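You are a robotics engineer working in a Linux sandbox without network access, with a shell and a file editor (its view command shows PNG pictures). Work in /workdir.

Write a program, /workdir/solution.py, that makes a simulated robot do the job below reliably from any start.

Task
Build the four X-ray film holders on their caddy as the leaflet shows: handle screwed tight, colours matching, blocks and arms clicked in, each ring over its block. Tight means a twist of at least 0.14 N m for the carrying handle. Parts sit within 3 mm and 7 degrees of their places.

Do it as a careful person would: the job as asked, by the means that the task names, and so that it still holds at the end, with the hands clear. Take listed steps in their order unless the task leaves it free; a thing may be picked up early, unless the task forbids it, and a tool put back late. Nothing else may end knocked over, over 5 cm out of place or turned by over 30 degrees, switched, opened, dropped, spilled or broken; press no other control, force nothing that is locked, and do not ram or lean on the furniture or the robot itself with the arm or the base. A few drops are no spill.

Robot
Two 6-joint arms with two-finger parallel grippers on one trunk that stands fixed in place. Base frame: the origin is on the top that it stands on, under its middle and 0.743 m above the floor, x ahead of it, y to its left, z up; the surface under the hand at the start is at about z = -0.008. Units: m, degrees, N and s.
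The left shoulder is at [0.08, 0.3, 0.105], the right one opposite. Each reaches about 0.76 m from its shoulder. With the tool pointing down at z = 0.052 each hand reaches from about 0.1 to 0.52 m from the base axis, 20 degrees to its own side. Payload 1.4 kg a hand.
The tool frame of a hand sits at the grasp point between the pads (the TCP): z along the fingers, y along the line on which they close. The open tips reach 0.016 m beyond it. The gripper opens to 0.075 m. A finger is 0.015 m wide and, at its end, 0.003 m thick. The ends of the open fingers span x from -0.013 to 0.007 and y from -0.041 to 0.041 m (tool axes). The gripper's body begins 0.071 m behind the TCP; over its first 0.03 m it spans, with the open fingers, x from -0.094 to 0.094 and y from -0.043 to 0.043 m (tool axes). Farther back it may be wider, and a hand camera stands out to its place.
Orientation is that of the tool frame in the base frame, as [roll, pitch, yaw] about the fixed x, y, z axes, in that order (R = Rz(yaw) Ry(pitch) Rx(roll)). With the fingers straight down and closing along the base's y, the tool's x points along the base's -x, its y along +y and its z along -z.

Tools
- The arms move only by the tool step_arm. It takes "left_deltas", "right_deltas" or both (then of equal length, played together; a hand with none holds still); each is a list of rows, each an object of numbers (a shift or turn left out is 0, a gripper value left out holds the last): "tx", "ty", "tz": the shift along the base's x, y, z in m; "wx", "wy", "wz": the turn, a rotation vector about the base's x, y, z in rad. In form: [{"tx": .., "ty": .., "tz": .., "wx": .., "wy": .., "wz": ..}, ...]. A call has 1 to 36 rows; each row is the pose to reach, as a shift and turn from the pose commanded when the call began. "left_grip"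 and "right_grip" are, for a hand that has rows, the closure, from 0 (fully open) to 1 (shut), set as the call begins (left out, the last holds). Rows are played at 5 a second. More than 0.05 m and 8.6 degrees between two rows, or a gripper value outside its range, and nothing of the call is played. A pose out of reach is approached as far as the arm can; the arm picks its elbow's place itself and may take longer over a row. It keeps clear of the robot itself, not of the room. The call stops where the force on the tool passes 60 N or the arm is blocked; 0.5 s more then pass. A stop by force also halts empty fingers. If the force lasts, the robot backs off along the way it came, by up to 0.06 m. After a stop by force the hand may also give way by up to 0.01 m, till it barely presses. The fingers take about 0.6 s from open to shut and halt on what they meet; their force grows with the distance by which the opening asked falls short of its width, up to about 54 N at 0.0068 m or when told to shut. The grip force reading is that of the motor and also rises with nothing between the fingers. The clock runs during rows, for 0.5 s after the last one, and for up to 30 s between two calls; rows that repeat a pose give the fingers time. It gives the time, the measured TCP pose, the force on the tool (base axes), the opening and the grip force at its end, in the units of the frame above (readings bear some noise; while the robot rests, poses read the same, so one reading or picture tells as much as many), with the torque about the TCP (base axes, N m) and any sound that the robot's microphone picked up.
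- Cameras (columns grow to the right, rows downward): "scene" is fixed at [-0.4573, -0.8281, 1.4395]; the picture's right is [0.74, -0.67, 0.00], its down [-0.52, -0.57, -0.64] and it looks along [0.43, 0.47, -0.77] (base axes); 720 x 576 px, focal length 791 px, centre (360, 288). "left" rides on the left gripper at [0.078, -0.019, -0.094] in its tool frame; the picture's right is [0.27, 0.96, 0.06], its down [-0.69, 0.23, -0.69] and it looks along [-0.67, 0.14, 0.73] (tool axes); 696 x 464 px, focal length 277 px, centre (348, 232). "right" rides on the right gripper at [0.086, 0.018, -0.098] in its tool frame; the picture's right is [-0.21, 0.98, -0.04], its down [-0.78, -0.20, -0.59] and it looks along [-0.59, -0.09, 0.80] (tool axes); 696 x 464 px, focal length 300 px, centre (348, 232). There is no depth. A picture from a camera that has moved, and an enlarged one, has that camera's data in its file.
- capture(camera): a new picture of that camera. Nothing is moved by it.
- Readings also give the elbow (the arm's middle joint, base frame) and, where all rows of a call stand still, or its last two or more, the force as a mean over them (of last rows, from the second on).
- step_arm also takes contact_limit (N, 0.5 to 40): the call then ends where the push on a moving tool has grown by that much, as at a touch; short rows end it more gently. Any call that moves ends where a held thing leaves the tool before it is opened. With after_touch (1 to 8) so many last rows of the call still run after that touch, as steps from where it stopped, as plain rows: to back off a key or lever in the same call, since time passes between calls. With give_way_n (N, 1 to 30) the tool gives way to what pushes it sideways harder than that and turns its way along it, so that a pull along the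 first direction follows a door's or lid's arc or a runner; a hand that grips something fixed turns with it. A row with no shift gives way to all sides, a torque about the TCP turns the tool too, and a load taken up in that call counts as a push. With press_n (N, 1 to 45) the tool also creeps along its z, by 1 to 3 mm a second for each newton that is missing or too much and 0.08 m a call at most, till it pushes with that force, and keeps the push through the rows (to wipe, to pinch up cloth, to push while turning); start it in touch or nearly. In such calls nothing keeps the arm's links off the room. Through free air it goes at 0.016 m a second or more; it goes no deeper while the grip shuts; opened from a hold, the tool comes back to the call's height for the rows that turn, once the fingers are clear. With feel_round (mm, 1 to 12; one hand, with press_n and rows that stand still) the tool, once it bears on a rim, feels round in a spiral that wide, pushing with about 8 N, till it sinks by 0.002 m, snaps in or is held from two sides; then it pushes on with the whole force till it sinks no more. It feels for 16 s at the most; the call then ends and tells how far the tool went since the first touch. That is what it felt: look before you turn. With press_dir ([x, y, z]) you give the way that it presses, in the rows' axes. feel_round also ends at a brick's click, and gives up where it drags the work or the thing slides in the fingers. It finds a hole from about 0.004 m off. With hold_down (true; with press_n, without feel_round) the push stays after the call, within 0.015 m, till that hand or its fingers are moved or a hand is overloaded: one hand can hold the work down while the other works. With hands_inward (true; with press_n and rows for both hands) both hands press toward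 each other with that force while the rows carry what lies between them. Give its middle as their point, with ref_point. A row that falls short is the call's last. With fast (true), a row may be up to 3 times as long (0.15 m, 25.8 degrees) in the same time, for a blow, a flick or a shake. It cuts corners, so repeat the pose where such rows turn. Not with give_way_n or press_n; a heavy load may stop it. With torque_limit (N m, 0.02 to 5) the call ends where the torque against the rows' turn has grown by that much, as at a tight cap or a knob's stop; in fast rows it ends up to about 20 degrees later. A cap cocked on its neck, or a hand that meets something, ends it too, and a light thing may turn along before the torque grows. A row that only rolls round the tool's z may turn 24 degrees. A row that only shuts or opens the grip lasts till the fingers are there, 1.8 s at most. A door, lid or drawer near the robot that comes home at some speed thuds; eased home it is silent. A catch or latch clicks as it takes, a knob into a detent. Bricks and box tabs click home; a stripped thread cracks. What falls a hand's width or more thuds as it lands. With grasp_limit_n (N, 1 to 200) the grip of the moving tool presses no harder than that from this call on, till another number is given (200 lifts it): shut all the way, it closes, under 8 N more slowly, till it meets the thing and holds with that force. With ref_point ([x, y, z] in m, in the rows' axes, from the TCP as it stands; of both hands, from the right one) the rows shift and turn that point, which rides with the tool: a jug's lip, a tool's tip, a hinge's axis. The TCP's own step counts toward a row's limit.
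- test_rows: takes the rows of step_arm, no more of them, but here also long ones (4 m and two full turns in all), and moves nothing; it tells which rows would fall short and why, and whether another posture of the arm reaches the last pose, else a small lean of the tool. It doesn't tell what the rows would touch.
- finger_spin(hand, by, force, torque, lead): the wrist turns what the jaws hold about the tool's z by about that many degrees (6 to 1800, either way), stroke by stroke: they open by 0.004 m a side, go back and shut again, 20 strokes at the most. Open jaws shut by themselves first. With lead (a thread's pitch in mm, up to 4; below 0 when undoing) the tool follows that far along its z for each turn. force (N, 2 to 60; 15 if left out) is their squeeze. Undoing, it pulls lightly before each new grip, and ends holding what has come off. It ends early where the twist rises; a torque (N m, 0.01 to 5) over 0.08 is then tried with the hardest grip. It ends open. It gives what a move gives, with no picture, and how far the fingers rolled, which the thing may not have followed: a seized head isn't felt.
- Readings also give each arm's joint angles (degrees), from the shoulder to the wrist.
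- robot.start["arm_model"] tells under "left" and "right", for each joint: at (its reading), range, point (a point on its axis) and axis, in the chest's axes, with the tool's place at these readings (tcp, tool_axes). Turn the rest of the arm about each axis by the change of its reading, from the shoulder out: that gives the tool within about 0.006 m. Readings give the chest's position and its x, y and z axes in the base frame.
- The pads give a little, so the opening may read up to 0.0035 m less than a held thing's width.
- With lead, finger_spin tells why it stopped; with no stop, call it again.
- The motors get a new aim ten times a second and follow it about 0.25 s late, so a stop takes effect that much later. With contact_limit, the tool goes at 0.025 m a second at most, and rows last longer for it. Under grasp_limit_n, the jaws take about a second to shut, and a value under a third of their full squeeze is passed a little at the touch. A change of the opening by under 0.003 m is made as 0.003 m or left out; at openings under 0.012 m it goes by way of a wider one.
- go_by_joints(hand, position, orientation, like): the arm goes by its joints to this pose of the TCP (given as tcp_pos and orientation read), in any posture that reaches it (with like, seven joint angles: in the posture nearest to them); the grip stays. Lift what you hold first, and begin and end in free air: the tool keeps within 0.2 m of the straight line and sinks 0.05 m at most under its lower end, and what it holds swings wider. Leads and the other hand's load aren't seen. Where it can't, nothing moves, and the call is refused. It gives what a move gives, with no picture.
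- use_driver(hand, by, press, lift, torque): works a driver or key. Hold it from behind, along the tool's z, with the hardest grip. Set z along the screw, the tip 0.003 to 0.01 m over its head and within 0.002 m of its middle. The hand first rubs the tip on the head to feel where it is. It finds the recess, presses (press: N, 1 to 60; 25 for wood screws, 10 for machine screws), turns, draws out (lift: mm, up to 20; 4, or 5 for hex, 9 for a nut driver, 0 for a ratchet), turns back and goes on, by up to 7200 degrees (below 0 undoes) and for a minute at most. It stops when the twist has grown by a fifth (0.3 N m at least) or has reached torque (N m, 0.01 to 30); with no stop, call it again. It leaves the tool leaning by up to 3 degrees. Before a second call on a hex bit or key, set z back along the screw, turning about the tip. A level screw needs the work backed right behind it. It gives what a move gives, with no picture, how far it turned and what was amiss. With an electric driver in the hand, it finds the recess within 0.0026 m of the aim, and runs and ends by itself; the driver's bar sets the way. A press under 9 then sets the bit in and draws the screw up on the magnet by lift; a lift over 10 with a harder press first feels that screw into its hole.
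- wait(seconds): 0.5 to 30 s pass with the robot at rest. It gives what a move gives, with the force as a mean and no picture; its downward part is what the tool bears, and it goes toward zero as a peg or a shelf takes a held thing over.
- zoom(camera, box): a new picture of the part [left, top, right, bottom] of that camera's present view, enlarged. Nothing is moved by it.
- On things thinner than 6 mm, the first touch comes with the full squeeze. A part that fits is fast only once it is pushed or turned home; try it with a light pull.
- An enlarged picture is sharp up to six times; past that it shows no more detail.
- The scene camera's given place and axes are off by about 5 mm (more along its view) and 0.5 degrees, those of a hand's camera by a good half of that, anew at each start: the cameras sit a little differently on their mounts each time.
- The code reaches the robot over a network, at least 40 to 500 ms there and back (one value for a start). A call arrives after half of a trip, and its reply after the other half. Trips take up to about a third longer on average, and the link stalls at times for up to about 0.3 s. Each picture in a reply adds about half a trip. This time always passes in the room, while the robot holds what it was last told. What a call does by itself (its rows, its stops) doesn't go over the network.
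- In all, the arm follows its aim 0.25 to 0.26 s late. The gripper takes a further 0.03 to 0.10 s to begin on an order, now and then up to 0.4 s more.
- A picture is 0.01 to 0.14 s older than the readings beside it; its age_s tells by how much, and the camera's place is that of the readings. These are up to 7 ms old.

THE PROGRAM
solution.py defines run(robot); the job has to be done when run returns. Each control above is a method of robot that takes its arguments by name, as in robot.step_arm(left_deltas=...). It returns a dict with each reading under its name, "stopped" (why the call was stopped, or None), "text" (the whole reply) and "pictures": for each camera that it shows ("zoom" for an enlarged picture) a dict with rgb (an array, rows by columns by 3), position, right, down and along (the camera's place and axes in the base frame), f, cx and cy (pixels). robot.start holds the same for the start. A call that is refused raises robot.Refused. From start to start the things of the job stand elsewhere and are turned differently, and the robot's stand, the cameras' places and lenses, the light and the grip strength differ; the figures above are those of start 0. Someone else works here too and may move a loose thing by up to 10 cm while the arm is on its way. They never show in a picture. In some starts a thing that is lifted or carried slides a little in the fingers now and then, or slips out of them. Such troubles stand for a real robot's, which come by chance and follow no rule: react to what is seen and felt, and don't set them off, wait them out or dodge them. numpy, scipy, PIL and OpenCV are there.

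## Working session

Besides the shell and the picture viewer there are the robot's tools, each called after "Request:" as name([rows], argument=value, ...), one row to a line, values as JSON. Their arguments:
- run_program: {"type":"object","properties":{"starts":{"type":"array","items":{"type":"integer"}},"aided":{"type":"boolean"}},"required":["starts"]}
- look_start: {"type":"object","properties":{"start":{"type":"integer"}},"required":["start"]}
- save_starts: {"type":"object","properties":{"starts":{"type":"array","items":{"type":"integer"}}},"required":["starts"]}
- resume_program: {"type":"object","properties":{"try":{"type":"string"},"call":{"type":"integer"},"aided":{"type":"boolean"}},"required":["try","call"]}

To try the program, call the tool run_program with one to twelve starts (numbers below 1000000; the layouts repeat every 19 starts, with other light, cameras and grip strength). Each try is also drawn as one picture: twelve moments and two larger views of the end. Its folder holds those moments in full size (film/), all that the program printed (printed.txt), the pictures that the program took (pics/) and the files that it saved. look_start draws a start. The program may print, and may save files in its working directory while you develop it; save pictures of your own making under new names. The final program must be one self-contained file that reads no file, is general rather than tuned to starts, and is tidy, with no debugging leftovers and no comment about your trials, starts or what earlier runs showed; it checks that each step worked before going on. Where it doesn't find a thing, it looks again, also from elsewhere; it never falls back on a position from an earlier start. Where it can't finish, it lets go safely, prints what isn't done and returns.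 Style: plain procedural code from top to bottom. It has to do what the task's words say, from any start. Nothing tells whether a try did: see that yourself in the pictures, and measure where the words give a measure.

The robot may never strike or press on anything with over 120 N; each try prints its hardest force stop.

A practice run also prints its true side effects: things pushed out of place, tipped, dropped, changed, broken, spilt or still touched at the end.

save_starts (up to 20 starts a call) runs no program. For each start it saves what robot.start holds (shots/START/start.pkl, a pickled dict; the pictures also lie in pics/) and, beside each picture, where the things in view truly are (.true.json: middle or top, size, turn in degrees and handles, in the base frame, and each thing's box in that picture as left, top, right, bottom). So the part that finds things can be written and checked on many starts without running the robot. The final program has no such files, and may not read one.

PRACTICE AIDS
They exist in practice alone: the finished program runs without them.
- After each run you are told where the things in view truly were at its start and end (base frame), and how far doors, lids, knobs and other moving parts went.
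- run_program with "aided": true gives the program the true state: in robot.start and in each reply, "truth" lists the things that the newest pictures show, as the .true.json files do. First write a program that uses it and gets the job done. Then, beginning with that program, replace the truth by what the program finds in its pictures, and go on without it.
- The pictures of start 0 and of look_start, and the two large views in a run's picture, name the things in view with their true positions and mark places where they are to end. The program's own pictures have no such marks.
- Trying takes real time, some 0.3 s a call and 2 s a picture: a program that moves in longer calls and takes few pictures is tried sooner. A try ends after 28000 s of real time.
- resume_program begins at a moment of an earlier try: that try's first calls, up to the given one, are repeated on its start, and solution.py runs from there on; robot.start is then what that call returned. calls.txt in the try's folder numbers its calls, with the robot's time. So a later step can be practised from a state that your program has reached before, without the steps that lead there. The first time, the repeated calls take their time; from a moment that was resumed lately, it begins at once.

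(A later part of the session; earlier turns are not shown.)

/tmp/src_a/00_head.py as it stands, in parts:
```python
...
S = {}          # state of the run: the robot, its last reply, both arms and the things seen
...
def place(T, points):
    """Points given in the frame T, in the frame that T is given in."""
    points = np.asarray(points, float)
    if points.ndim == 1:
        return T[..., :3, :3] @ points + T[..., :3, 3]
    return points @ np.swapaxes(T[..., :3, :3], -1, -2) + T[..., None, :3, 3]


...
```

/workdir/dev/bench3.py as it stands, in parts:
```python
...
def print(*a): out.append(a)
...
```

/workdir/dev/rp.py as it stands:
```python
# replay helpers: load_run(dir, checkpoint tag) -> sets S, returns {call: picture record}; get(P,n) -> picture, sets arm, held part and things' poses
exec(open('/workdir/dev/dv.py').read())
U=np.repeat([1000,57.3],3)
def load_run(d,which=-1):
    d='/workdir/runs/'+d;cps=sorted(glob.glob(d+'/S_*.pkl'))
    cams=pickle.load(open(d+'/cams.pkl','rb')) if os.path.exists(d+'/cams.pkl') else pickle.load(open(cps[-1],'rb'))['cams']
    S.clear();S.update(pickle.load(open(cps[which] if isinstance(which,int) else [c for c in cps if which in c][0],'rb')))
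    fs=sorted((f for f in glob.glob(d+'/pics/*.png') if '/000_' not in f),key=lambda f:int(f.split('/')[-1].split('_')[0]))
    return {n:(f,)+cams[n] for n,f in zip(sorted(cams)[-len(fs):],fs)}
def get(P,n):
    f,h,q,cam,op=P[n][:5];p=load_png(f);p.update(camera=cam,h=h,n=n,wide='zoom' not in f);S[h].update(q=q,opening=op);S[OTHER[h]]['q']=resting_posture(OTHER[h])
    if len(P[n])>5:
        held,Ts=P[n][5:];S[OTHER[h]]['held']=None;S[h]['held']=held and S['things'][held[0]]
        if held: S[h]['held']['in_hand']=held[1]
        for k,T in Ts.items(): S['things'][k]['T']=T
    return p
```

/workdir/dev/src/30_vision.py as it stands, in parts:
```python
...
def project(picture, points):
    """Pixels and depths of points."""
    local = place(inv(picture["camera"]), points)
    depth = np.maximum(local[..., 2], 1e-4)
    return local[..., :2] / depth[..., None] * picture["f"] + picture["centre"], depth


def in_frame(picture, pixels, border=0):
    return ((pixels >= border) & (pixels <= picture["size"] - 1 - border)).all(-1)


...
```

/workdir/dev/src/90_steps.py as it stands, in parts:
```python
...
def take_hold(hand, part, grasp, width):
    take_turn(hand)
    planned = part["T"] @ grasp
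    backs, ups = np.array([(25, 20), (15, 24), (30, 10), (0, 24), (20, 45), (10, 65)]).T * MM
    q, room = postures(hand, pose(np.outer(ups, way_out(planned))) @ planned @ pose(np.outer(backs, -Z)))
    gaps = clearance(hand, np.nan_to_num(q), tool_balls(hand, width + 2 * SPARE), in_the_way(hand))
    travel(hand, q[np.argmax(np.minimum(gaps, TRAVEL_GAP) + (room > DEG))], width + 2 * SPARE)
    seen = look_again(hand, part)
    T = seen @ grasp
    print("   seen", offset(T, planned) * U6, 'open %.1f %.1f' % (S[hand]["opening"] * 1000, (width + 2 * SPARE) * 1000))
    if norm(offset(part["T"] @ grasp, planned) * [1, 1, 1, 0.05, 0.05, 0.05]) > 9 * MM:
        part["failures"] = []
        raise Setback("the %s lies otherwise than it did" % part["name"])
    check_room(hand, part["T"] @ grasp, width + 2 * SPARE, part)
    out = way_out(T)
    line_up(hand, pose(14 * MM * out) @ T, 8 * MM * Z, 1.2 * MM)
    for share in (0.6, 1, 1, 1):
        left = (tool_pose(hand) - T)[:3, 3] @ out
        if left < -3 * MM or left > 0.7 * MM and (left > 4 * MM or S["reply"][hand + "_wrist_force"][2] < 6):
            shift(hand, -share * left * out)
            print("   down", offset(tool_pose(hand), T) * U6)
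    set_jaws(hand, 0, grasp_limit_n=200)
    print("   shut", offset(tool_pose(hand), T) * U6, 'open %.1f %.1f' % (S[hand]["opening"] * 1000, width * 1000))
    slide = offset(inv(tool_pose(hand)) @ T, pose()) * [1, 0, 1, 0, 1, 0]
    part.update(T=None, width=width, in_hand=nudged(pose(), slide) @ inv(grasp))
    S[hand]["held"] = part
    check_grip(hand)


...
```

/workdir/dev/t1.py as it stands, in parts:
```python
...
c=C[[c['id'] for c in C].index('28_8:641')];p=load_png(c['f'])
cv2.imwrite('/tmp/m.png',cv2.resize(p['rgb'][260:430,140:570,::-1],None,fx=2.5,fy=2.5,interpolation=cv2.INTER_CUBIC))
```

Request:
run_program(starts=[15,18,26,28,32,35,19,20,21,22,25,31], aided=true)

```text
start 15: the program ran to its end; ended at 1481 s after 695 calls; force stops 0; side effects: none; picture: runs/030_start15/film.png
truly, at the start (base frame, m): blue aiming ring middle [0.326, -0.207, 0.011], turned 37.0 degrees; yellow aiming ring middle [0.438, 0.5, 0.011], turned -43.0 degrees; red aiming ring middle [0.236, 0.459, 0.011], turned 87.0 degrees; green aiming ring middle [0.218, -0.292, 0.008], turned 44.0 degrees; carrying handle middle [0.394, 0.292, 0.068], turned 86.0 degrees; blue bite block middle [0.265, 0.38, 0.015], turned 45.0 degrees; blue aiming arm middle [0.395, 0.327, 0.014], turned 111.0 degrees; yellow bite block middle [0.476, -0.295, 0.016], turned -22.0 degrees; yellow aiming arm middle [0.394, -0.148, 0.017], turned -96.0 degrees; red bite block middle [0.146, 0.192, 0.012], turned -120.0 degrees; red aiming arm middle [0.33, 0.329, 0.011], turned 18.0 degrees; green bite block middle [0.134, -0.082, 0.012], turned -5.0 degrees; green aiming arm middle [0.507, -0.145, 0.008], turned -179.0 degrees; holder caddy middle [0.357, 0.139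, 0.016], turned -90.0 degrees; film holder work board middle [0.357, 0.112, 0.007], turned -90.0 degrees; leaflet middle [0.626, 0.126, 0.129], turned -90.0 degrees
truly, at the end (base frame, m): blue aiming ring middle [0.402, 0.202, 0.103], turned 91.0 degrees; red aiming ring middle [0.311, 0.202, 0.103], turned 91.0 degrees; carrying handle middle [0.357, 0.139, 0.082], turned -20.0 degrees; blue bite block middle [0.402, 0.193, 0.033], turned -89.0 degrees; blue aiming arm middle [0.402, 0.219, 0.089], turned -89.0 degrees; red bite block middle [0.311, 0.192, 0.033], turned -89.0 degrees; red aiming arm middle [0.31, 0.219, 0.089], turned -89.0 degrees; green bite block middle [0.311, 0.085, 0.033], turned -90.0 degrees; holder caddy middle [0.357, 0.139, 0.016], turned -90.0 degrees; film holder work board middle [0.357, 0.112, 0.007], turned -90.0 degrees; leaflet middle [0.626, 0.126, 0.129], turned -90.0 degrees

start 18: the program ran to its end; ended at 1474 s after 719 calls; force stops 0; side effects: none; picture: runs/030_start18/film.png
truly, at the start (base frame, m): blue aiming ring middle [0.507, 0.315, 0.006], turned -92.0 degrees; yellow aiming ring middle [0.284, -0.301, 0.006], turned -103.0 degrees; red aiming ring middle [0.281, 0.366, 0.003], turned 114.0 degrees; green aiming ring middle [0.377, -0.383, 0.006], turned 159.0 degrees; carrying handle middle [0.444, 0.129, 0.061], turned -50.0 degrees; blue bite block middle [0.216, 0.242, 0.006], turned 109.0 degrees; blue aiming arm middle [0.533, 0.214, 0.002], turned 66.0 degrees; yellow bite block middle [0.327, -0.193, 0.014], turned 143.0 degrees; yellow aiming arm middle [0.515, -0.351, -0.002], turned 130.0 degrees; red bite block middle [0.207, 0.095, 0.007], turned 167.0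 degrees; red aiming arm middle [0.363, 0.172, 0.006], turned -2.0 degrees; green aiming arm middle [0.41, -0.254, 0.006], turned -26.0 degrees; film holder work board middle [0.363, -0.037, 0.002], turned -93.0 degrees; holder caddy middle [0.364, -0.01, 0.011], turned -93.0 degrees; leaflet middle [0.63, -0.059, 0.124], turned -94.0 degrees
truly, at the end (base frame, m): blue aiming ring middle [0.415, 0.049, 0.095], turned 86.0 degrees; yellow aiming ring middle [0.406, -0.073, 0.095], turned -94.0 degrees; red aiming ring middle [0.326, 0.055, 0.095], turned 86.0 degrees; green aiming ring middle [0.318, -0.067, 0.095], turned -94.0 degrees; carrying handle middle [0.366, -0.009, 0.074], turned 158.0 degrees; blue bite block middle [0.414, 0.04, 0.027], turned -94.0 degrees; blue aiming arm middle [0.415, 0.065, 0.081], turned -94.0 degrees; yellow bite block middle [0.407, -0.064, 0.027], turned -94.0 degrees; yellow aiming arm middle [0.405, -0.089, 0.081], turned -94.0 degrees; red bite block middle [0.326, 0.046, 0.027], turned -94.0 degrees; red aiming arm middle [0.327, 0.071, 0.081], turned -94.0 degrees; green bite block middle [0.319, -0.058, 0.027], turned -94.0 degrees; green aiming arm middle [0.317, -0.083, 0.081], turned -94.0 degrees

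start 26: the program ran to its end; ended at 1298 s after 676 calls; force stops 0; side effects: none; picture: runs/030_start26/film.png
truly, at the start (base frame, m): blue aiming ring middle [0.316, 0.385, 0.003], turned 4.0 degrees; yellow aiming ring middle [0.276, 0.271, 0.006], turned -24.0 degrees; red aiming ring middle [0.423, -0.376, 0.006], turned -73.0 degrees; green aiming ring middle [0.228, -0.423, 0.003], turned -38.0 degrees; carrying handle middle [0.387, 0.147, 0.063], turned -118.0 degrees; blue bite block middle [0.196, 0.324, 0.007], turned -34.0 degrees; blue aiming arm middle [0.394, 0.388, 0.002], turned 147.0 degrees; yellow bite block middle [0.304, -0.283, 0.015], turned -9.0 degrees; yellow aiming arm middle [0.344, -0.298, 0.006], turned 176.0 degrees; red bite block middle [0.237, 0.155, 0.015], turned -117.0 degrees; red aiming arm middle [0.311, 0.17, 0.006], turned 17.0 degrees; green bite block middle [0.229, -0.198, 0.015], turned -73.0 degrees; green aiming arm middle [0.311, -0.148, 0.006], turned -95.0 degrees; film holder work board middle [0.346, -0.021, 0.002], turned -92.0 degrees; holder caddy middle [0.347, 0.006, 0.012], turned -92.0 degrees; leaflet middle [0.605, -0.044, 0.124], turned -91.0 degrees
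truly, at the end (base frame, m): blue aiming ring middle [0.394, 0.068, 0.098], turned 89.0 degrees; yellow aiming ring middle [0.391, -0.058, 0.098], turned -92.0 degrees; red aiming ring middle [0.303, 0.071, 0.098], turned 88.0 degrees; green aiming ring middle [0.3, -0.056, 0.098], turned -93.0 degrees; carrying handle middle [0.347, 0.006, 0.077], turned -142.0 degrees; blue bite block middle [0.394, 0.058, 0.028], turned -91.0 degrees; blue aiming arm middle [0.395, 0.085, 0.084], turned -91.0 degrees; yellow bite block middle [0.391, -0.049, 0.028], turned -92.0 degrees; yellow aiming arm middle [0.39, -0.075, 0.084], turned -92.0 degrees; red bite block middle [0.303, 0.061, 0.028], turned -92.0 degrees; red aiming arm middle [0.304, 0.087, 0.084], turned -92.0 degrees; green bite block middle [0.3, -0.046, 0.028], turned -92.0 degrees; green aiming arm middle [0.299, -0.073, 0.084], turned -93.0 degrees

start 28: the program ran to its end; ended at 1486 s after 722 calls; force stops 0; side effects: none; picture: runs/030_start28/film.png
truly, at the start (base frame, m): blue aiming ring middle [0.503, 0.325, 0.005], turned -84.0 degrees; yellow aiming ring middle [0.381, -0.367, 0.007], turned 168.0 degrees; red aiming ring middle [0.279, 0.353, 0.007], turned 95.0 degrees; green aiming ring middle [0.184, -0.421, 0.005], turned 109.0 degrees; carrying handle middle [0.391, 0.136, 0.065], turned -102.0 degrees; blue bite block middle [0.203, 0.305, 0.011], turned -179.0 degrees; blue aiming arm middle [0.427, 0.365, 0.006], turned -177.0 degrees; yellow bite block middle [0.201, 0.207, 0.015], turned -136.0 degrees; yellow aiming arm middle [0.364, -0.422, 0.005], turned 21.0 degrees; red bite block middle [0.299, -0.213, 0.015], turned -175.0 degrees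; red aiming arm middle [0.402, 0.209, 0.007], turned -173.0 degrees; green aiming arm middle [0.291, -0.305, 0.007], turned 104.0 degrees; leaflet middle [0.592, -0.071, 0.124], turned -94.0 degrees; film holder work board middle [0.33, -0.026, 0.003], turned -93.0 degrees; holder caddy middle [0.331, 0.001, 0.012], turned -93.0 degrees
truly, at the end (base frame, m): blue aiming ring middle [0.385, 0.061, 0.1], turned 84.0 degrees; yellow aiming ring middle [0.372, -0.066, 0.1], turned -96.0 degrees; red aiming ring middle [0.293, 0.071, 0.1], turned 83.0 degrees; green aiming ring middle [0.279, -0.056, 0.1], turned -97.0 degrees; carrying handle middle [0.332, 0.003, 0.079], turned -170.0 degrees; blue bite block middle [0.384, 0.051, 0.029], turned -96.0 degrees; blue aiming arm middle [0.387, 0.078, 0.085], turned -96.0 degrees; yellow bite block middle [0.372, -0.056, 0.029], turned -96.0 degrees; yellow aiming arm middle [0.369, -0.083, 0.085], turned -96.0 degrees; red bite block middle [0.292, 0.061, 0.029], turned -96.0 degrees; red aiming arm middle [0.295, 0.088, 0.085], turned -97.0 degrees; green bite block middle [0.28, -0.046, 0.029], turned -96.0 degrees; leaflet middle [0.592, -0.071, 0.124], turned -94.0 degrees

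start 32: the program ran to its end; ended at 1317 s after 695 calls; force stops 0; side effects: none; picture: runs/030_start32/film.png
truly, at the start (base frame, m): blue aiming ring middle [0.426, 0.309, 0.007], turned -51.0 degrees; yellow aiming ring middle [0.356, -0.379, 0.007], turned -66.0 degrees; red aiming ring middle [0.162, 0.121, -0.001], turned 140.0 degrees; green aiming ring middle [0.186, -0.363, 0.007], turned -49.0 degrees; carrying handle middle [0.444, 0.108, 0.063], turned -160.0 degrees; blue bite block middle [0.327, -0.247, 0.011], turned 180.0 degrees; blue aiming arm middle [0.34, 0.325, 0.005], turned 2.0 degrees; yellow bite block middle [0.288, 0.182, 0.015], turned -58.0 degrees; yellow aiming arm middle [0.42, -0.344, 0.007], turned -176.0 degrees; red bite block middle [0.243, -0.2, 0.015], turned -33.0 degrees; red aiming arm middle [0.402, 0.207, 0.017], turned 91.0 degrees; green bite block middle [0.304, 0.265, 0.015], turned 144.0 degrees; green aiming arm middle [0.308, -0.166, 0.007], turned -130.0 degrees; film holder work board middle [0.355, -0.043, 0.003], turned -96.0 degrees; holder caddy middle [0.358, -0.016, 0.012], turned -96.0 degrees; leaflet middle [0.609, -0.068, 0.125], turned -96.0 degrees
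truly, at the end (base frame, m): blue aiming ring middle [0.409, 0.04, 0.097], turned 84.0 degrees; yellow aiming ring middle [0.396, -0.083, 0.097], turned -97.0 degrees; red aiming ring middle [0.319, 0.049, 0.097], turned 84.0 degrees; green aiming ring middle [0.307, -0.074, 0.097], turned -97.0 degrees; carrying handle middle [0.358, -0.017, 0.076], turned -74.0 degrees; blue bite block middle [0.408, 0.031, 0.029], turned -96.0 degrees; blue aiming arm middle [0.41, 0.057, 0.083], turned -96.0 degrees; yellow bite block middle [0.397, -0.074, 0.029], turned -96.0 degrees; yellow aiming arm middle [0.394, -0.099, 0.083], turned -97.0 degrees; red bite block middle [0.318, 0.04, 0.029], turned -96.0 degrees; red aiming arm middle [0.321, 0.066, 0.083], turned -96.0 degrees; green bite block middle [0.308, -0.064, 0.029], turned -96.0 degrees; green aiming arm middle [0.305, -0.09, 0.083], turned -97.0 degrees

start 35: the program ran to its end; ended at 1306 s after 653 calls; force stops 0; side effects: none; picture: runs/030_start35/film.png
truly, at the start (base frame, m): blue aiming ring middle [0.495, 0.268, 0.005], turned 134.0 degrees; yellow aiming ring middle [0.386, -0.473, 0.003], turned -174.0 degrees; red aiming ring middle [0.234, 0.313, 0.006], turned -47.0 degrees; green aiming ring middle [0.132, -0.464, -0.002], turned 13.0 degrees; carrying handle middle [0.396, 0.086, 0.062], turned 59.0 degrees; blue aiming arm middle [0.333, 0.271, 0.006], turned -5.0 degrees; yellow bite block middle [0.291, -0.38, 0.014], turned -109.0 degrees; yellow aiming arm middle [0.405, -0.391, 0.004], turned -77.0 degrees; red bite block middle [0.2, 0.222, 0.014], turned -124.0 degrees; red aiming arm middle [0.405, 0.306, 0.003], turned 55.0 degrees; green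 aiming arm middle [0.234, -0.416, 0.006], turned 62.0 degrees; film holder work board middle [0.303, -0.065, 0.002], turned -97.0 degrees; leaflet middle [0.571, -0.082, 0.124], turned -97.0 degrees; holder caddy middle [0.307, -0.039, 0.011], turned -97.0 degrees; goods tray middle [0.261, -0.406, -0.12], turned -101.0 degrees
truly, at the end (base frame, m): blue aiming ring middle [0.359, 0.017, 0.096], turned 84.0 degrees; yellow aiming ring middle [0.345, -0.107, 0.096], turned -97.0 degrees; red aiming ring middle [0.272, 0.027, 0.097], turned 86.0 degrees; green aiming ring middle [0.255, -0.096, 0.096], turned -96.0 degrees; carrying handle middle [0.307, -0.04, 0.075], turned 50.0 degrees; blue bite block middle [0.358, 0.007, 0.028], turned -96.0 degrees; blue aiming arm middle [0.361, 0.033, 0.082], turned -96.0 degrees; yellow bite block middle [0.346, -0.097, 0.028], turned -97.0 degrees; yellow aiming arm middle [0.343, -0.123, 0.082], turned -97.0 degrees; red bite block middle [0.269, 0.018, 0.028], turned -97.0 degrees; red aiming arm middle [0.272, 0.044, 0.082], turned -97.0 degrees; green bite block middle [0.256, -0.087, 0.028], turned -97.0 degrees; green aiming arm middle [0.253, -0.113, 0.082], turned -96.0 degrees; goods tray middle [0.261, -0.406, -0.12], turned -101.0 degrees; leaflet middle [0.571, -0.082, 0.124], turned -97.0 degrees; film holder work board middle [0.303, -0.066, 0.002], turned -97.0 degrees

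start 19: the program ran to its end; ended at 1731 s after 895 calls; force stops 0; side effects: none; picture: runs/030_start19/film.png
truly, at the start (base frame, m): blue aiming ring middle [0.439, 0.355, 0.007], turned -138.0 degrees; yellow aiming ring middle [0.406, -0.342, 0.007], turned 7.0 degrees; red aiming ring middle [0.178, 0.389, 0.004], turned 93.0 degrees; green aiming ring middle [0.274, -0.374, 0.006], turned -88.0 degrees; carrying handle middle [0.375, 0.196, 0.064], turned 35.0 degrees; blue bite block middle [0.172, 0.294, 0.007], turned 155.0 degrees; blue aiming arm middle [0.472, 0.261, 0.004], turned 175.0 degrees; yellow bite block middle [0.319, -0.224, 0.015], turned -146.0 degrees; yellow aiming arm middle [0.488, -0.373, 0.004], turned 81.0 degrees; red bite block middle [0.27, 0.284, 0.015], turned 26.0 degrees; red aiming arm middle [0.331, 0.423, 0.003], turned -142.0 degrees; green bite block middle [0.075, -0.144, 0.008], turned 168.0 degrees; green aiming arm middle [0.498, -0.241, 0.004], turned -178.0 degrees; holder caddy middle [0.341, 0.046, 0.013], turned -89.0 degrees; film holder work board middle [0.341, 0.019, 0.003], turned -89.0 degrees; leaflet middle [0.605, 0.036, 0.125], turned -88.0 degrees
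truly, at the end (base frame, m): blue aiming ring middle [0.388, 0.11, 0.098], turned 89.0 degrees; red aiming ring middle [0.297, 0.11, 0.098], turned 90.0 degrees; carrying handle middle [0.342, 0.047, 0.078], turned -95.0 degrees; blue bite block middle [0.388, 0.1, 0.029], turned -91.0 degrees; blue aiming arm middle [0.388, 0.127, 0.084], turned -91.0 degrees; red bite block middle [0.297, 0.101, 0.029], turned -90.0 degrees; red aiming arm middle [0.297, 0.127, 0.084], turned -90.0 degrees; green bite block middle [0.296, -0.006, 0.029], turned -90.0 degrees; holder caddy middle [0.342, 0.047, 0.013], turned -90.0 degrees

start 20: the program ran to its end; ended at 1461 s after 682 calls; force stops 0; side effects: none; picture: runs/030_start20/film.png
truly, at the start (base frame, m): blue aiming ring middle [0.518, 0.293, 0.005], turned 174.0 degrees; yellow aiming ring middle [0.371, -0.449, 0.001], turned -174.0 degrees; red aiming ring middle [0.151, -0.4, 0.002], turned -175.0 degrees; green aiming ring middle [0.281, 0.299, 0.005], turned 164.0 degrees; carrying handle middle [0.402, 0.107, 0.06], turned -148.0 degrees; blue bite block middle [0.172, 0.087, 0.002], turned 43.0 degrees; blue aiming arm middle [0.35, 0.206, 0.005], turned -1.0 degrees; yellow bite block middle [0.471, -0.385, 0.006], turned 77.0 degrees; yellow aiming arm middle [0.38, -0.367, 0.005], turned 33.0 degrees; red bite block middle [0.161, 0.182, 0.006], turned 176.0 degrees; red aiming arm middle [0.454, 0.218, 0.005], turned -12.0 degrees; green bite block middle [0.215, -0.211, 0.013], turned -102.0 degrees; green aiming arm middle [0.308, -0.185, 0.005], turned -126.0 degrees; leaflet middle [0.603, -0.112, 0.124], turned -99.0 degrees; film holder work board middle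 [0.348, -0.042, 0.002], turned -97.0 degrees; holder caddy middle [0.351, -0.016, 0.011], turned -97.0 degrees
truly, at the end (base frame, m): blue aiming ring middle [0.402, 0.039, 0.093], turned 83.0 degrees; yellow aiming ring middle [0.388, -0.081, 0.093], turned -96.0 degrees; red aiming ring middle [0.314, 0.05, 0.093], turned 84.0 degrees; green aiming ring middle [0.3, -0.071, 0.093], turned -97.0 degrees; carrying handle middle [0.351, -0.016, 0.073], turned 142.0 degrees; blue bite block middle [0.401, 0.03, 0.026], turned -97.0 degrees; blue aiming arm middle [0.404, 0.055, 0.08], turned -97.0 degrees; yellow bite block middle [0.388, -0.072, 0.026], turned -97.0 degrees; yellow aiming arm middle [0.385, -0.097, 0.08], turned -96.0 degrees; red bite block middle [0.314, 0.04, 0.026], turned -97.0 degrees; red aiming arm middle [0.316, 0.066, 0.08], turned -96.0 degrees; green bite block middle [0.301, -0.061, 0.026], turned -98.0 degrees; green aiming arm middle [0.298, -0.087, 0.08], turned -97.0 degrees; leaflet middle [0.603, -0.112, 0.124], turned -99.0 degrees

start 21: the program ran to its end; ended at 1182 s after 627 calls; force stops 0; side effects: none; picture: runs/030_start21/film.png
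truly, at the start (base frame, m): blue aiming ring middle [0.237, -0.21, 0.012], turned -98.0 degrees; yellow aiming ring middle [0.432, -0.303, 0.011], turned 109.0 degrees; red aiming ring middle [0.163, 0.38, 0.004], turned 6.0 degrees; green aiming ring middle [0.337, 0.458, 0.012], turned -91.0 degrees; carrying handle middle [0.4, 0.267, 0.071], turned -7.0 degrees; blue bite block middle [0.29, 0.404, 0.017], turned -40.0 degrees; blue aiming arm middle [0.346, -0.234, 0.013], turned -134.0 degrees; yellow bite block middle [0.425, -0.226, 0.021], turned -116.0 degrees; yellow aiming arm middle [0.323, 0.327, 0.013], turned -165.0 degrees; red bite block middle [0.18, 0.17, 0.017], turned -34.0 degrees; red aiming arm middle [0.513, 0.399, 0.01], turned -17.0 degrees; green bite block middle [0.161, -0.034, 0.013], turned 25.0 degrees; green aiming arm middle [0.519, -0.171, 0.008], turned 149.0 degrees; holder caddy middle [0.356, 0.134, 0.018], turned -91.0 degrees; film holder work board middle [0.356, 0.106, 0.009], turned -91.0 degrees; leaflet middle [0.611, 0.101, 0.13], turned -91.0 degrees
truly, at the end (base frame, m): blue aiming ring middle [0.406, 0.198, 0.106], turned 88.0 degrees; yellow aiming ring middle [0.402, 0.068, 0.106], turned -92.0 degrees; red aiming ring middle [0.312, 0.2, 0.106], turned 88.0 degrees; green aiming ring middle [0.308, 0.071, 0.106], turned -92.0 degrees; carrying handle middle [0.357, 0.134, 0.085], turned -83.0 degrees; blue bite block middle [0.405, 0.188, 0.035], turned -92.0 degrees; blue aiming arm middle [0.406, 0.215, 0.092], turned -92.0 degrees; yellow bite block middle [0.402, 0.078, 0.035], turned -92.0 degrees; yellow aiming arm middle [0.401, 0.051, 0.092], turned -92.0 degrees; red bite block middle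 [0.312, 0.19, 0.035], turned -92.0 degrees; red aiming arm middle [0.313, 0.218, 0.092], turned -92.0 degrees; green bite block middle [0.309, 0.081, 0.035], turned -92.0 degrees; green aiming arm middle [0.308, 0.054, 0.092], turned -92.0 degrees; holder caddy middle [0.357, 0.134, 0.018], turned -92.0 degrees; film holder work board middle [0.356, 0.106, 0.009], turned -91.0 degrees; leaflet middle [0.611, 0.101, 0.13], turned -91.0 degrees

start 22: the program ran to its end; ended at 1522 s after 876 calls; force stops 0; side effects: none; picture: runs/030_start22/film.png
truly, at the start (base frame, m): blue aiming ring middle [0.351, 0.321, 0.007], turned -96.0 degrees; yellow aiming ring middle [0.399, -0.394, 0.007], turned 78.0 degrees; red aiming ring middle [0.132, 0.17, -0.001], turned 21.0 degrees; green aiming ring middle [0.251, -0.444, 0.004], turned -169.0 degrees; carrying handle middle [0.448, 0.112, 0.064], turned -46.0 degrees; blue bite block middle [0.166, 0.26, 0.004], turned -121.0 degrees; blue aiming arm middle [0.537, 0.318, 0.004], turned 71.0 degrees; yellow bite block middle [0.323, -0.289, 0.016], turned 144.0 degrees; yellow aiming arm middle [0.481, -0.338, 0.005], turned -31.0 degrees; red bite block middle [0.243, -0.275, 0.016], turned 90.0 degrees; red aiming arm middle [0.417, 0.239, 0.007], turned -106.0 degrees; green bite block middle [0.24, 0.07, 0.016], turned -166.0 degrees; green aiming arm middle [0.367, -0.295, 0.006], turned 117.0 degrees; film holder work board middle [0.36, -0.045, 0.004], turned -95.0 degrees; holder caddy middle [0.362, -0.018, 0.013], turned -95.0 degrees; leaflet middle [0.613, -0.069, 0.125], turned -95.0 degrees
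truly, at the end (base frame, m): blue aiming ring middle [0.414, 0.04, 0.098], turned 85.0 degrees; yellow aiming ring middle [0.401, -0.085, 0.098], turned -95.0 degrees; red aiming ring middle [0.324, 0.049, 0.098], turned 84.0 degrees; green aiming ring middle [0.311, -0.077, 0.098], turned -95.0 degrees; carrying handle middle [0.362, -0.018, 0.078], turned -98.0 degrees; blue bite block middle [0.413, 0.03, 0.029], turned -95.0 degrees; blue aiming arm middle [0.415, 0.056, 0.084], turned -95.0 degrees; yellow aiming arm middle [0.4, -0.102, 0.084], turned -95.0 degrees; red bite block middle [0.322, 0.039, 0.029], turned -96.0 degrees; red aiming arm middle [0.325, 0.065, 0.084], turned -96.0 degrees; green bite block middle [0.312, -0.067, 0.029], turned -96.0 degrees; green aiming arm middle [0.31, -0.093, 0.084], turned -95.0 degrees

start 25: the program ran to its end; ended at 1243 s after 630 calls; force stops 0; side effects: none; picture: runs/030_start25/film.png
truly, at the start (base frame, m): blue aiming ring middle [0.364, 0.456, 0.003], turned 76.0 degrees; yellow aiming ring middle [0.376, -0.275, 0.006], turned -50.0 degrees; red aiming ring middle [0.209, 0.442, 0.003], turned -63.0 degrees; green aiming ring middle [0.23, -0.305, 0.006], turned 140.0 degrees; carrying handle middle [0.375, 0.205, 0.062], turned 155.0 degrees; blue bite block middle [0.183, 0.336, 0.011], turned 44.0 degrees; blue aiming arm middle [0.272, 0.419, 0.002], turned -135.0 degrees; yellow bite block middle [0.525, -0.211, 0.011], turned -118.0 degrees; yellow aiming arm middle [0.368, -0.349, -0.002], turned -115.0 degrees; red aiming arm middle [0.29, 0.264, 0.006], turned 121.0 degrees; green bite block middle [0.133, -0.133, 0.007], turned 10.0 degrees; green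 aiming arm middle [0.501, -0.353, -0.002], turned 78.0 degrees; holder caddy middle [0.344, 0.071, 0.011], turned -86.0 degrees; film holder work board middle [0.346, 0.044, 0.002], turned -86.0 degrees; leaflet middle [0.608, 0.048, 0.124], turned -85.0 degrees; jaw work board middle [0.351, 0.045, -0.231], turned -86.0 degrees
truly, at the end (base frame, m): blue aiming ring middle [0.384, 0.136, 0.096], turned 94.0 degrees; yellow aiming ring middle [0.392, 0.012, 0.096], turned -86.0 degrees; red aiming ring middle [0.294, 0.13, 0.096], turned 94.0 degrees; green aiming ring middle [0.303, 0.006, 0.096], turned -87.0 degrees; carrying handle middle [0.343, 0.071, 0.076], turned 65.0 degrees; blue bite block middle [0.384, 0.126, 0.028], turned -85.0 degrees; blue aiming arm middle [0.383, 0.152, 0.082], turned -86.0 degrees; yellow bite block middle [0.392, 0.022, 0.028], turned -87.0 degrees; yellow aiming arm middle [0.393, -0.004, 0.082], turned -86.0 degrees; red bite block middle [0.295, 0.12, 0.028], turned -86.0 degrees; red aiming arm middle [0.293, 0.146, 0.082], turned -86.0 degrees; green bite block middle [0.302, 0.015, 0.028], turned -86.0 degrees; green aiming arm middle [0.304, -0.011, 0.082], turned -87.0 degrees; holder caddy middle [0.343, 0.071, 0.011], turned -86.0 degrees

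start 31: the program ran to its end; ended at 1208 s after 617 calls; force stops 0; side effects: none; picture: runs/030_start31/film.png
truly, at the start (base frame, m): blue aiming ring middle [0.485, 0.294, 0.006], turned -1.0 degrees; yellow aiming ring middle [0.473, -0.379, 0.004], turned -149.0 degrees; red aiming ring middle [0.181, 0.311, 0.005], turned 6.0 degrees; green aiming ring middle [0.223, -0.466, -0.001], turned 98.0 degrees; carrying handle middle [0.369, 0.134, 0.062], turned -81.0 degrees; blue bite block middle [0.18, 0.019, 0.008], turned -83.0 degrees; blue aiming arm middle [0.374, 0.362, 0.002], turned 45.0 degrees; yellow bite block middle [0.269, -0.244, 0.015], turned -45.0 degrees; yellow aiming arm middle [0.276, -0.278, 0.008], turned -166.0 degrees; red bite block middle [0.171, 0.136, 0.012], turned 136.0 degrees; red aiming arm middle [0.31, 0.204, 0.007], turned 164.0 degrees; green bite block middle [0.205, -0.187, 0.015], turned -110.0 degrees; green aiming arm middle [0.371, -0.257, 0.044], turned 130.0 degrees; film holder work board middle [0.325, -0.045, 0.004], turned -93.0 degrees; holder caddy middle [0.326, -0.018, 0.013], turned -93.0 degrees; leaflet middle [0.59, -0.039, 0.125], turned -92.0 degrees
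truly, at the end (base frame, m): blue aiming ring middle [0.373, 0.041, 0.096], turned 88.0 degrees; yellow aiming ring middle [0.367, -0.082, 0.096], turned -93.0 degrees; red aiming ring middle [0.284, 0.045, 0.096], turned 87.0 degrees; green aiming ring middle [0.279, -0.078, 0.096], turned -93.0 degrees; carrying handle middle [0.325, -0.018, 0.076], turned -93.0 degrees; blue bite block middle [0.372, 0.031, 0.029], turned -93.0 degrees; blue aiming arm middle [0.373, 0.057, 0.082], turned -92.0 degrees; yellow bite block middle [0.367, -0.072, 0.029], turned -93.0 degrees; yellow aiming arm middle [0.366, -0.098, 0.082], turned -93.0 degrees; red bite block middle [0.284, 0.036, 0.029], turned -92.0 degrees; red aiming arm middle [0.285, 0.061, 0.082], turned -93.0 degrees; green bite block middle [0.279, -0.068, 0.029], turned -93.0 degrees; green aiming arm middle [0.277, -0.094, 0.082], turned -93.0 degrees
```

```bash
cd /workdir/dev; ./chk 030; sed -i "s/grep -v -E \"\\\\{'heard': 'snap'|/grep -v -E \"torque grew|\\\\{'heard': 'snap'|/" sb; ./sb 030 | tr '\n' ';' | sed 's/;#/\n#/g; s/ than it did//g'; cp -r src /tmp/src_030
```

```text
030_start15 snaps 8 plans 24 setbacks 3 last: 1537 1418 665 red ring
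030_start18 snaps 8 plans 25 setbacks 2 last: 1601 1429 697 red ring
030_start19 snaps 8 plans 27 setbacks 4 last: 1863 1657 859 red ring
030_start20 snaps 8 plans 26 setbacks 2 last: 1479 1369 642 red ring
030_start21 snaps 8 plans 23 setbacks 2 last: 1314 1139 603 red ring
030_start22 snaps 8 plans 24 setbacks 3 last: 1657 1463 844 red ring
030_start25 snaps 8 plans 20 setbacks 1 last: 1291 1185 602 red ring
030_start26 snaps 8 plans 23 setbacks 3 last: 1488 1252 650 red ring
030_start28 snaps 8 plans 24 setbacks 2 last: 1655 1435 699 red ring
030_start31 snaps 8 plans 24 setbacks 2 last: 1279 1157 590 red ring
030_start32 snaps 8 plans 21 setbacks 1 last: 1489 1276 672 red ring
030_start35 snaps 8 plans 21 setbacks 2 last: 1459 1257 630 red ring
# 030_start15 1597 1477 694 ; tight 1140 0.58 @141; S:blue block lies otherwise @249; S:blue arm lies otherwise @335; !! {'stopped': 'stopped in row 8 (right hand): held thing left tool; commanded pose is @525; !! {'stopped in row 8 (right hand)': 'held thing left tool; commanded pose is now meas @525; S:right arm did not get where it was sent @526
# 030_start18 1641 1469 718 ; tight 1538 0.42 @167; S:red arm lies otherwise @552; S:blue ring did not go all way in @645
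# 030_start19 1925 1726 894 ; missing ['red ring'] @103; tight 1538 0.42 @289; S:blue block lies otherwise @406; S:there is no room for hand at green arm @642; S:green arm is not where it was @653; !! {'stopped': 'stopped in row 10 (left hand): held thing left tool; commanded pose is @730; !! {'stopped in row 10 (left hand)': 'held thing left tool; commanded pose is now meas @730; S:left arm did not get where it was sent @731
# 030_start20 1572 1456 681 ; tight 1470 0.53 @152; S:blue block lies otherwise @266; S:green arm is not where it was @425
# 030_start21 1352 1179 626 ; tight 1425 0.48 @154; S:red block is not where it was @180; S:there is no room for hand at yellow arm @273
# 030_start22 1719 1518 875 ; tight 1252 0.56 @323; !! {'stopped': 'stopped in row 7 (right hand): arm was blocked; commanded pose is now @410; !! {'stopped in row 7 (right hand)': 'arm was blocked; commanded pose is now measured @410; !! row 2 (row 2: arm would meet robot's body; short by 0.004 m and 0.0 degrees) @421; S:left arm did not get where it was sent @422; S:blue block lies otherwise @456; S:green arm lies otherwise @631
# 030_start25 1353 1238 629 ; tight 1237 0.55 @163; !! row 5 (row 5: arm would meet robot's body; short by 0.004 m and 0.0 degrees) @248; S:left arm did not get where it was sent @249
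# 030_start26 1544 1293 675 ; tight 1462 0.43 @164; S:there is no room for hand at red arm @483; S:blue ring did not go all way in @597; S:there is no room for hand at red ring @652
# 030_start28 1707 1482 721 ; tight 1118 0.48 @191; S:red block lies otherwise @224; S:blue block lies otherwise @298
# 030_start31 1332 1204 616 ; tight 1117 0.42 @141; S:blue block lies otherwise @260; S:blue ring lies otherwise @539
# 030_start32 1525 1312 694 ; tight 1372 0.5 @206; S:blue block is not where it was @327
# 030_start35 1504 1302 652 ; tight 1065 0.42 @156; S:blue block lies otherwise @259; S:there is no room for hand at yellow arm @287;
```

```bash
cd /workdir/runs; ls 030_start15 030_start15/film | head -40 | tr '\n' ' '; python3 -c "
import cv2;print(cv2.imread('030_start15/film.png').shape)"
```

```text
030_start15: S_0083_handle.pkl S_0083_stock.pkl S_0145_green_block.pkl S_0145_handle.pkl S_0175_green_block.pkl S_0175_red_block.pkl S_0201_red_block.pkl S_0201_yellow_block.pkl S_0227_blue_block.pkl S_0227_yellow_block.pkl S_0246_blue_block.pkl S_0249_blue_block.pkl S_0271_blue_block.pkl S_0271_yellow_arm.pkl S_0295_yellow_arm.pkl S_0320_yellow_arm.pkl S_0332_blue_arm.pkl S_0332_yellow_arm.pkl S_0335_blue_arm.pkl S_0357_blue_arm.pkl S_0383_blue_arm.pkl S_0392_blue_arm.pkl S_0392_green_arm.pkl S_0408_green_arm.pkl S_0425_green_arm.pkl S_0455_green_arm.pkl S_0489_green_arm.pkl S_0500_green_arm.pkl S_0500_red_arm.pkl S_0515_red_arm.pkl S_0526_red_arm.pkl S_0550_red_arm.pkl S_0574_red_arm.pkl S_0584_red_arm.pkl S_0584_yellow_ring.pkl S_0607_blue_ring.pkl S_0607_yellow_ring.pkl S_0634_blue_ring.pkl S_0634_green_ring.pkl (1000, 1280, 3)
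```

View /workdir/runs/030_start19/film.png

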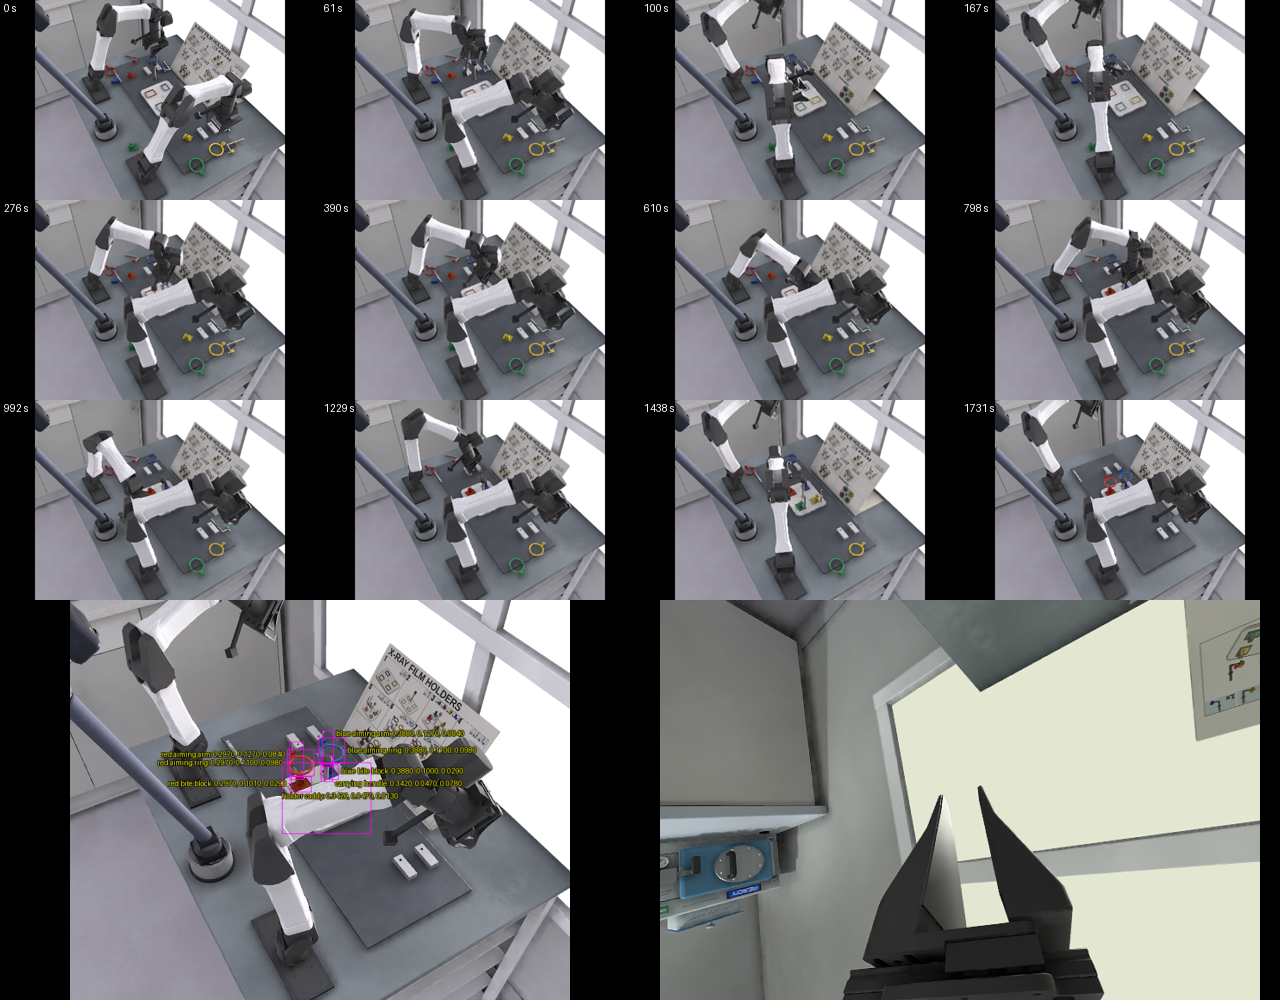

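```bash
cd /workdir/dev; for s in 15 19 28; do echo "# $s"; grep -E ' seat \[' ../runs/030_start$s/log.txt | tail -n4 | cut -c11- | tr -s ' '; done; cat src/00_head.py | head -40
```

```text
# 15
607 seat [-0.5 0.2 0.83 -2.54 -0.03 -0.44]
634 seat [-0.05 0.27 1.1 2.82 -0.29 0.03]
665 seat [-0.37 0.73 -0.53 -1.74 0.44 0.77]
694 seat [-1.28 0.9 0.69 2.42 0.5 0.55]
# 19
816 seat [-0.51 0.68 0.9 -3. -0.11 0.4 ]
839 seat [-0.07 0.52 1.31 2.92 0.06 0.01]
859 seat [-1.36 0.23 1.3 -2.89 0.61 -1.96]
894 seat [-0.3 0.2 0.39 2.58 0.35 0.6 ]
# 28
640 seat [ 0.16 0.05 -0.03 -2.83 0.4 1.04]
679 seat [ 0.1 1.05 -0.84 1.69 0.89 0.5 ]
699 seat [-1.46 -0.02 0.54 -2.68 0.34 -1.08]
721 seat [ 0.78 0.86 -0.8 1.58 0.28 -0.47]
"""Builds the four X-ray film holders on their caddy, in the order of the leaflet."""
import itertools
import re

import cv2
import numpy as np
from scipy.optimize import least_squares
from scipy.spatial import ConvexHull
from scipy.spatial.transform import Rotation

HANDS = ("left", "right")
OTHER = {"left": "right", "right": "left"}
ORDER = ("handle", "green block", "red block", "yellow block", "blue block", "yellow arm", "blue arm", "green arm", "red arm",
         "yellow ring", "blue ring", "green ring", "red ring")
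MM = 0.001
DEG = np.pi / 180
X, Y, Z = np.eye(3)

DICE = np.random.default_rng(0)
S = {}          # state of the run: the robot, its last reply, both arms and the things seen


class Setback(Exception):
    """A step did not work; the part has to be looked for and tried anew."""


# ---------------------------------------------------------------- poses

def unit(v):
    return v / np.linalg.norm(v, axis=-1, keepdims=True)


def pose(p=(0, 0, 0), R=np.eye(3)):
    p, R = np.asarray(p, float), np.asarray(R, float)
    T = np.zeros(np.broadcast_shapes(p.shape[:-1], R.shape[:-2]) + (4, 4))
    T[..., :3, :3], T[..., :3, 3], T[..., 3, 3] = R, p, 1
    return T


def turn(axis, angle):
```

```bash
cd /workdir/dev; cat > t6.py <<'EOF'
exec(open('rp.py').read())
ims=[]
for d in sorted(glob.glob('/workdir/runs/030*')):
    P=load_run(d.split('/')[-1],'stock');L=S['things']['leaflet']['T'];C=place(L,np.array([(0,.206,.298),(0,-.206,.298),(0,-.206,0),(0,.206,0)]))
    g=place(L,np.array([(0,y,z) for y in np.linspace(-.2,.2,9) for z in np.linspace(0,.26,7)]));best=(0,None)
    for n in P:
        if 'zoom' in P[n][0] or n<20: continue
        h,q,cam=P[n][1:4];v=dict(S[h]['lens'],camera=cam);u,dep=project(v,g);uu=u/v['size']
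        ok=in_frame(v,u)&(dep>.02)&(uu[:,1]<0.38+0.9*(np.abs(uu[:,0]-.5)-.1).clip(0))
        if ok.sum()>best[0]: best=(ok.sum(),n)
    n=best[1];h,q,cam=P[n][1:4];v=dict(S[h]['lens'],camera=cam)
    yy,zz=np.meshgrid(np.linspace(.206,-.206,412),np.linspace(.298,0,298));u=project(v,place(L,np.c_[0*yy.ravel(),yy.ravel(),zz.ravel()]))[0].reshape(298,412,2).astype(np.float32)
    im=cv2.remap(cv2.imread(P[n][0]),u[...,0],u[...,1],cv2.INTER_CUBIC);cv2.putText(im,d[-2:],(2,18),0,.7,(0,0,255),2);ims.append(im)
cv2.imwrite('/tmp/m.png',np.vstack([np.hstack(ims[i:i+4]) for i in (0,4,8)]))
EOF
python3 t6.py
```

```text
(no output)
```

View /tmp/m.png

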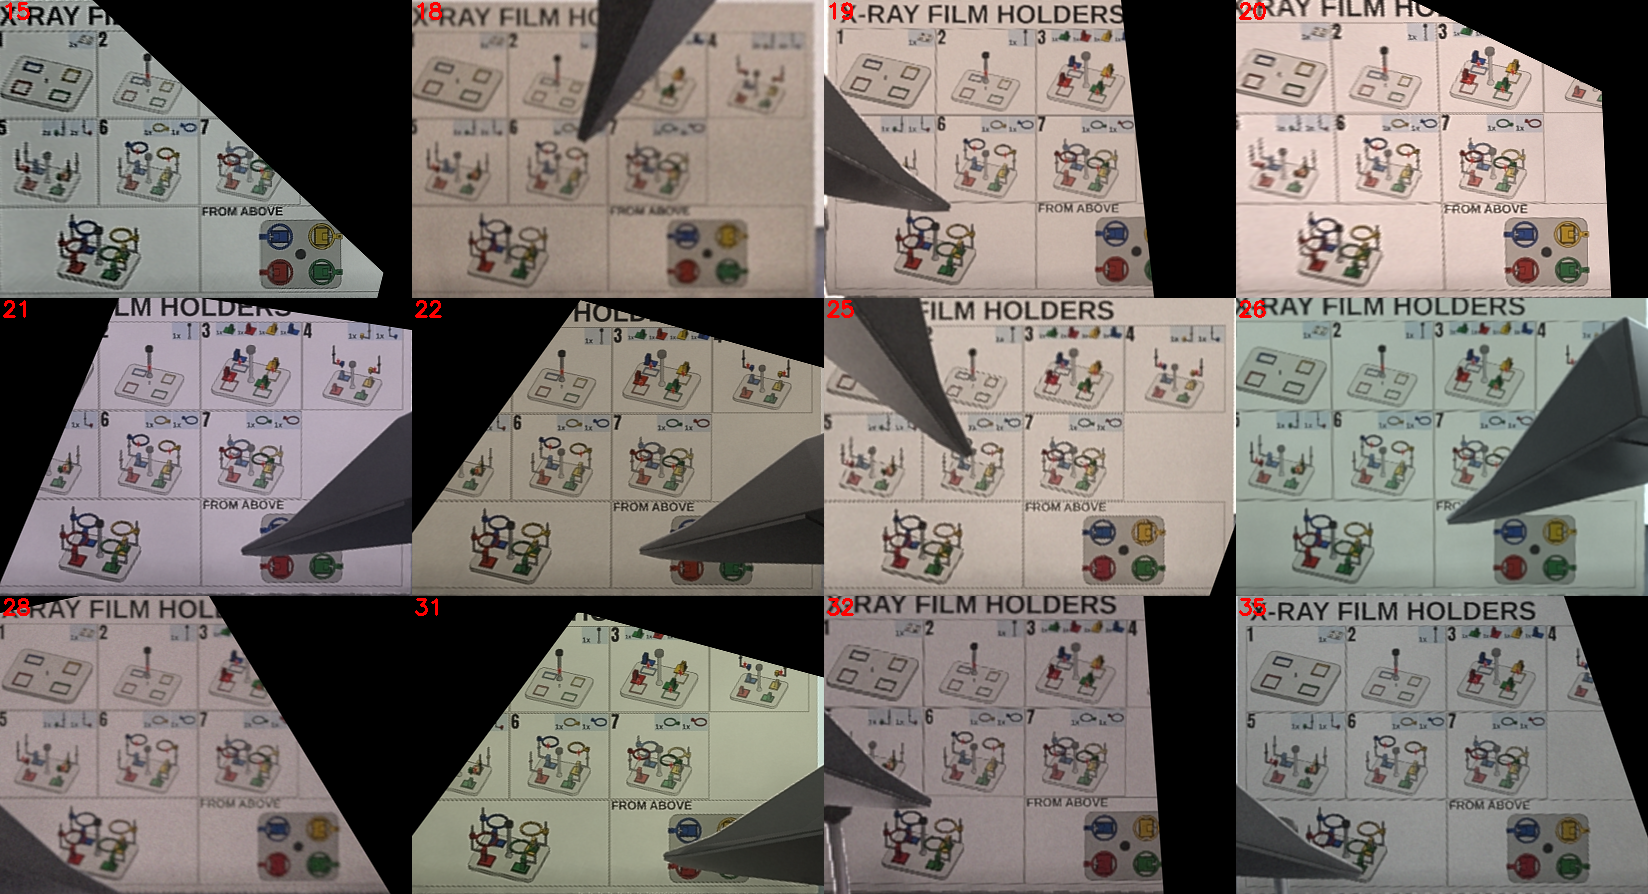

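```bash
cd /workdir/dev; ./lg 030_start22 100 330 | grep -E '^[0-9]+ (plan|stroke|in|tight|twist)' | cut -c1-75 | awk '$2=="twist"{printf " T%s", $3$4$5$6$7$8$9$10; next} $2=="stroke"{printf "\n%s %s/%s %s tq%s",$1,$3,$4,$5,$6;next}{printf "\n%s",$0}' | cut -c1-150; echo; ./lg 030_start22 396 423 | cut -c1-125 | grep -v -E '^[0-9]+ (work|hand)'
```

```text
109 in [ 1.08 0.28 2.26 0.01 -0.59 -0.72] [3.0, -3.7, 4.4]
111 15/15 0 tq0.03
116 19/19 112 tq0.06
122 1/19 255 tq0.01 T[0.05,-0.02,0.04]inf T[0.06,0.08,0.09,0.08,0.04,0.01,0.05,0.1,
149 19/19 300 tq0.05
155 0/19 442 tq-0.01 T[0.03,0.06,0.05]inf T[0.08,0.07,0.05,0.04,0.08,0.08,0.08,0.08,
182 19/19 480 tq0.04
188 2/19 622 tq0.01 T[0.02,0.04,0.05]inf T[0.07,0.01,0.08,0.08,0.06,0.04,0.05,0.04,
215 19/19 675 tq0.06
220 19/19 817 tq0.04
226 2/19 960 tq0.05 T[0.05,0.06,0.06]inf T[0.05,0.05,0.06,0.13,0.08,0.06,0.03,0.05,
253 19/19 1012 tq0.04
259 0/19 1155 tq0.01 T[0.03,0.02,0.0]inf T[-0.02,0.08,0.02,0.04,0.0,0.09,0.06,0.04,
287 3/19 1192 tq-0.02 T[0.04,0.06,0.07]inf T[0.05,0.05,0.02,0.05,0.08,0.08,0.17,0.15,
315 0/19 1252 tq0.01 T[0.01,0.01,0.02]inf T[0.2,0.56]0.402
323 tight 1252 0.56
327 plan left w20 lean +8>+7 SEAT [0.3 0.1|0.0 0.1]

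401 line [ 0.29 -1.07 1.89] [-0.37 0.79 0.28 -0.32 0.75 0.37] [ 1.09 -1.44 -2.5 3.94 -1.7 -1.71]
402 line [ 0.04 0. -0.09] [-0.45 0.59 0.47 -0.45 0.84 0.22] [ 1.09 -1.44 -2.5 3.94 -1.7 -1.71]
404 miss [ 0.71 -0.52 8.45] [-0.13 0.05 -0.24]
405 in [ 0.46 0.15 0.94 0.31 0.2 -0.22] [0.1, -0.2, 4.2]
406 push 12 [-0.77 -1.48 -1.69 -0.6 0.21 -0.12] [-1.9, -0.1, 11.2]
407 push 22 [-3.27 -2.86 -4.41 -1.1 0.91 -0.09] [-0.6, 0.0, 20.4]
408 push 30 [ -5.47 -4.41 -10.35 -1.67 1.74 -0.04] [-1.2, 0.7, 26.2]
409 push 37 [ -5.18 -5.91 -11.45 -1.87 1.8 -0.2 ] [-1.2, 0.5, 34.6]
410 !! {'stopped': 'stopped in row 7 (right hand): the arm was blocked; the commanded pose is now the measured one'}
410 !! {'heard': 'snap'}
410 !! {'stopped in row 7 (right hand)': 'the arm was blocked; the commanded pose is now the measured one'}
411 sync right
415 blue block
415 plan left w32 lean +1>+0 tbl(23,-14,t0) [0.5 6.1|0.3 0.0]
419 sync left
420 fit ['blue block'] 0.96 0.00 [183.54 252.69 5.92] up [-0. -0.99 -0.12]
420 seen [-1.77 -0.28 -1.44 -1.16 -0.03 -0.33] open 39.4 39.9
421 !! row 2 (row 2: the arm would meet the robot's body; short by 0.004 m and 0.0 degrees)
422 sync left
422 SETBACK the left arm did not get where it was sent
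422 plan left w32 lean -15>-15 tbl(9,-12,t0) [1.3 6.0|1.1 0.0]
```

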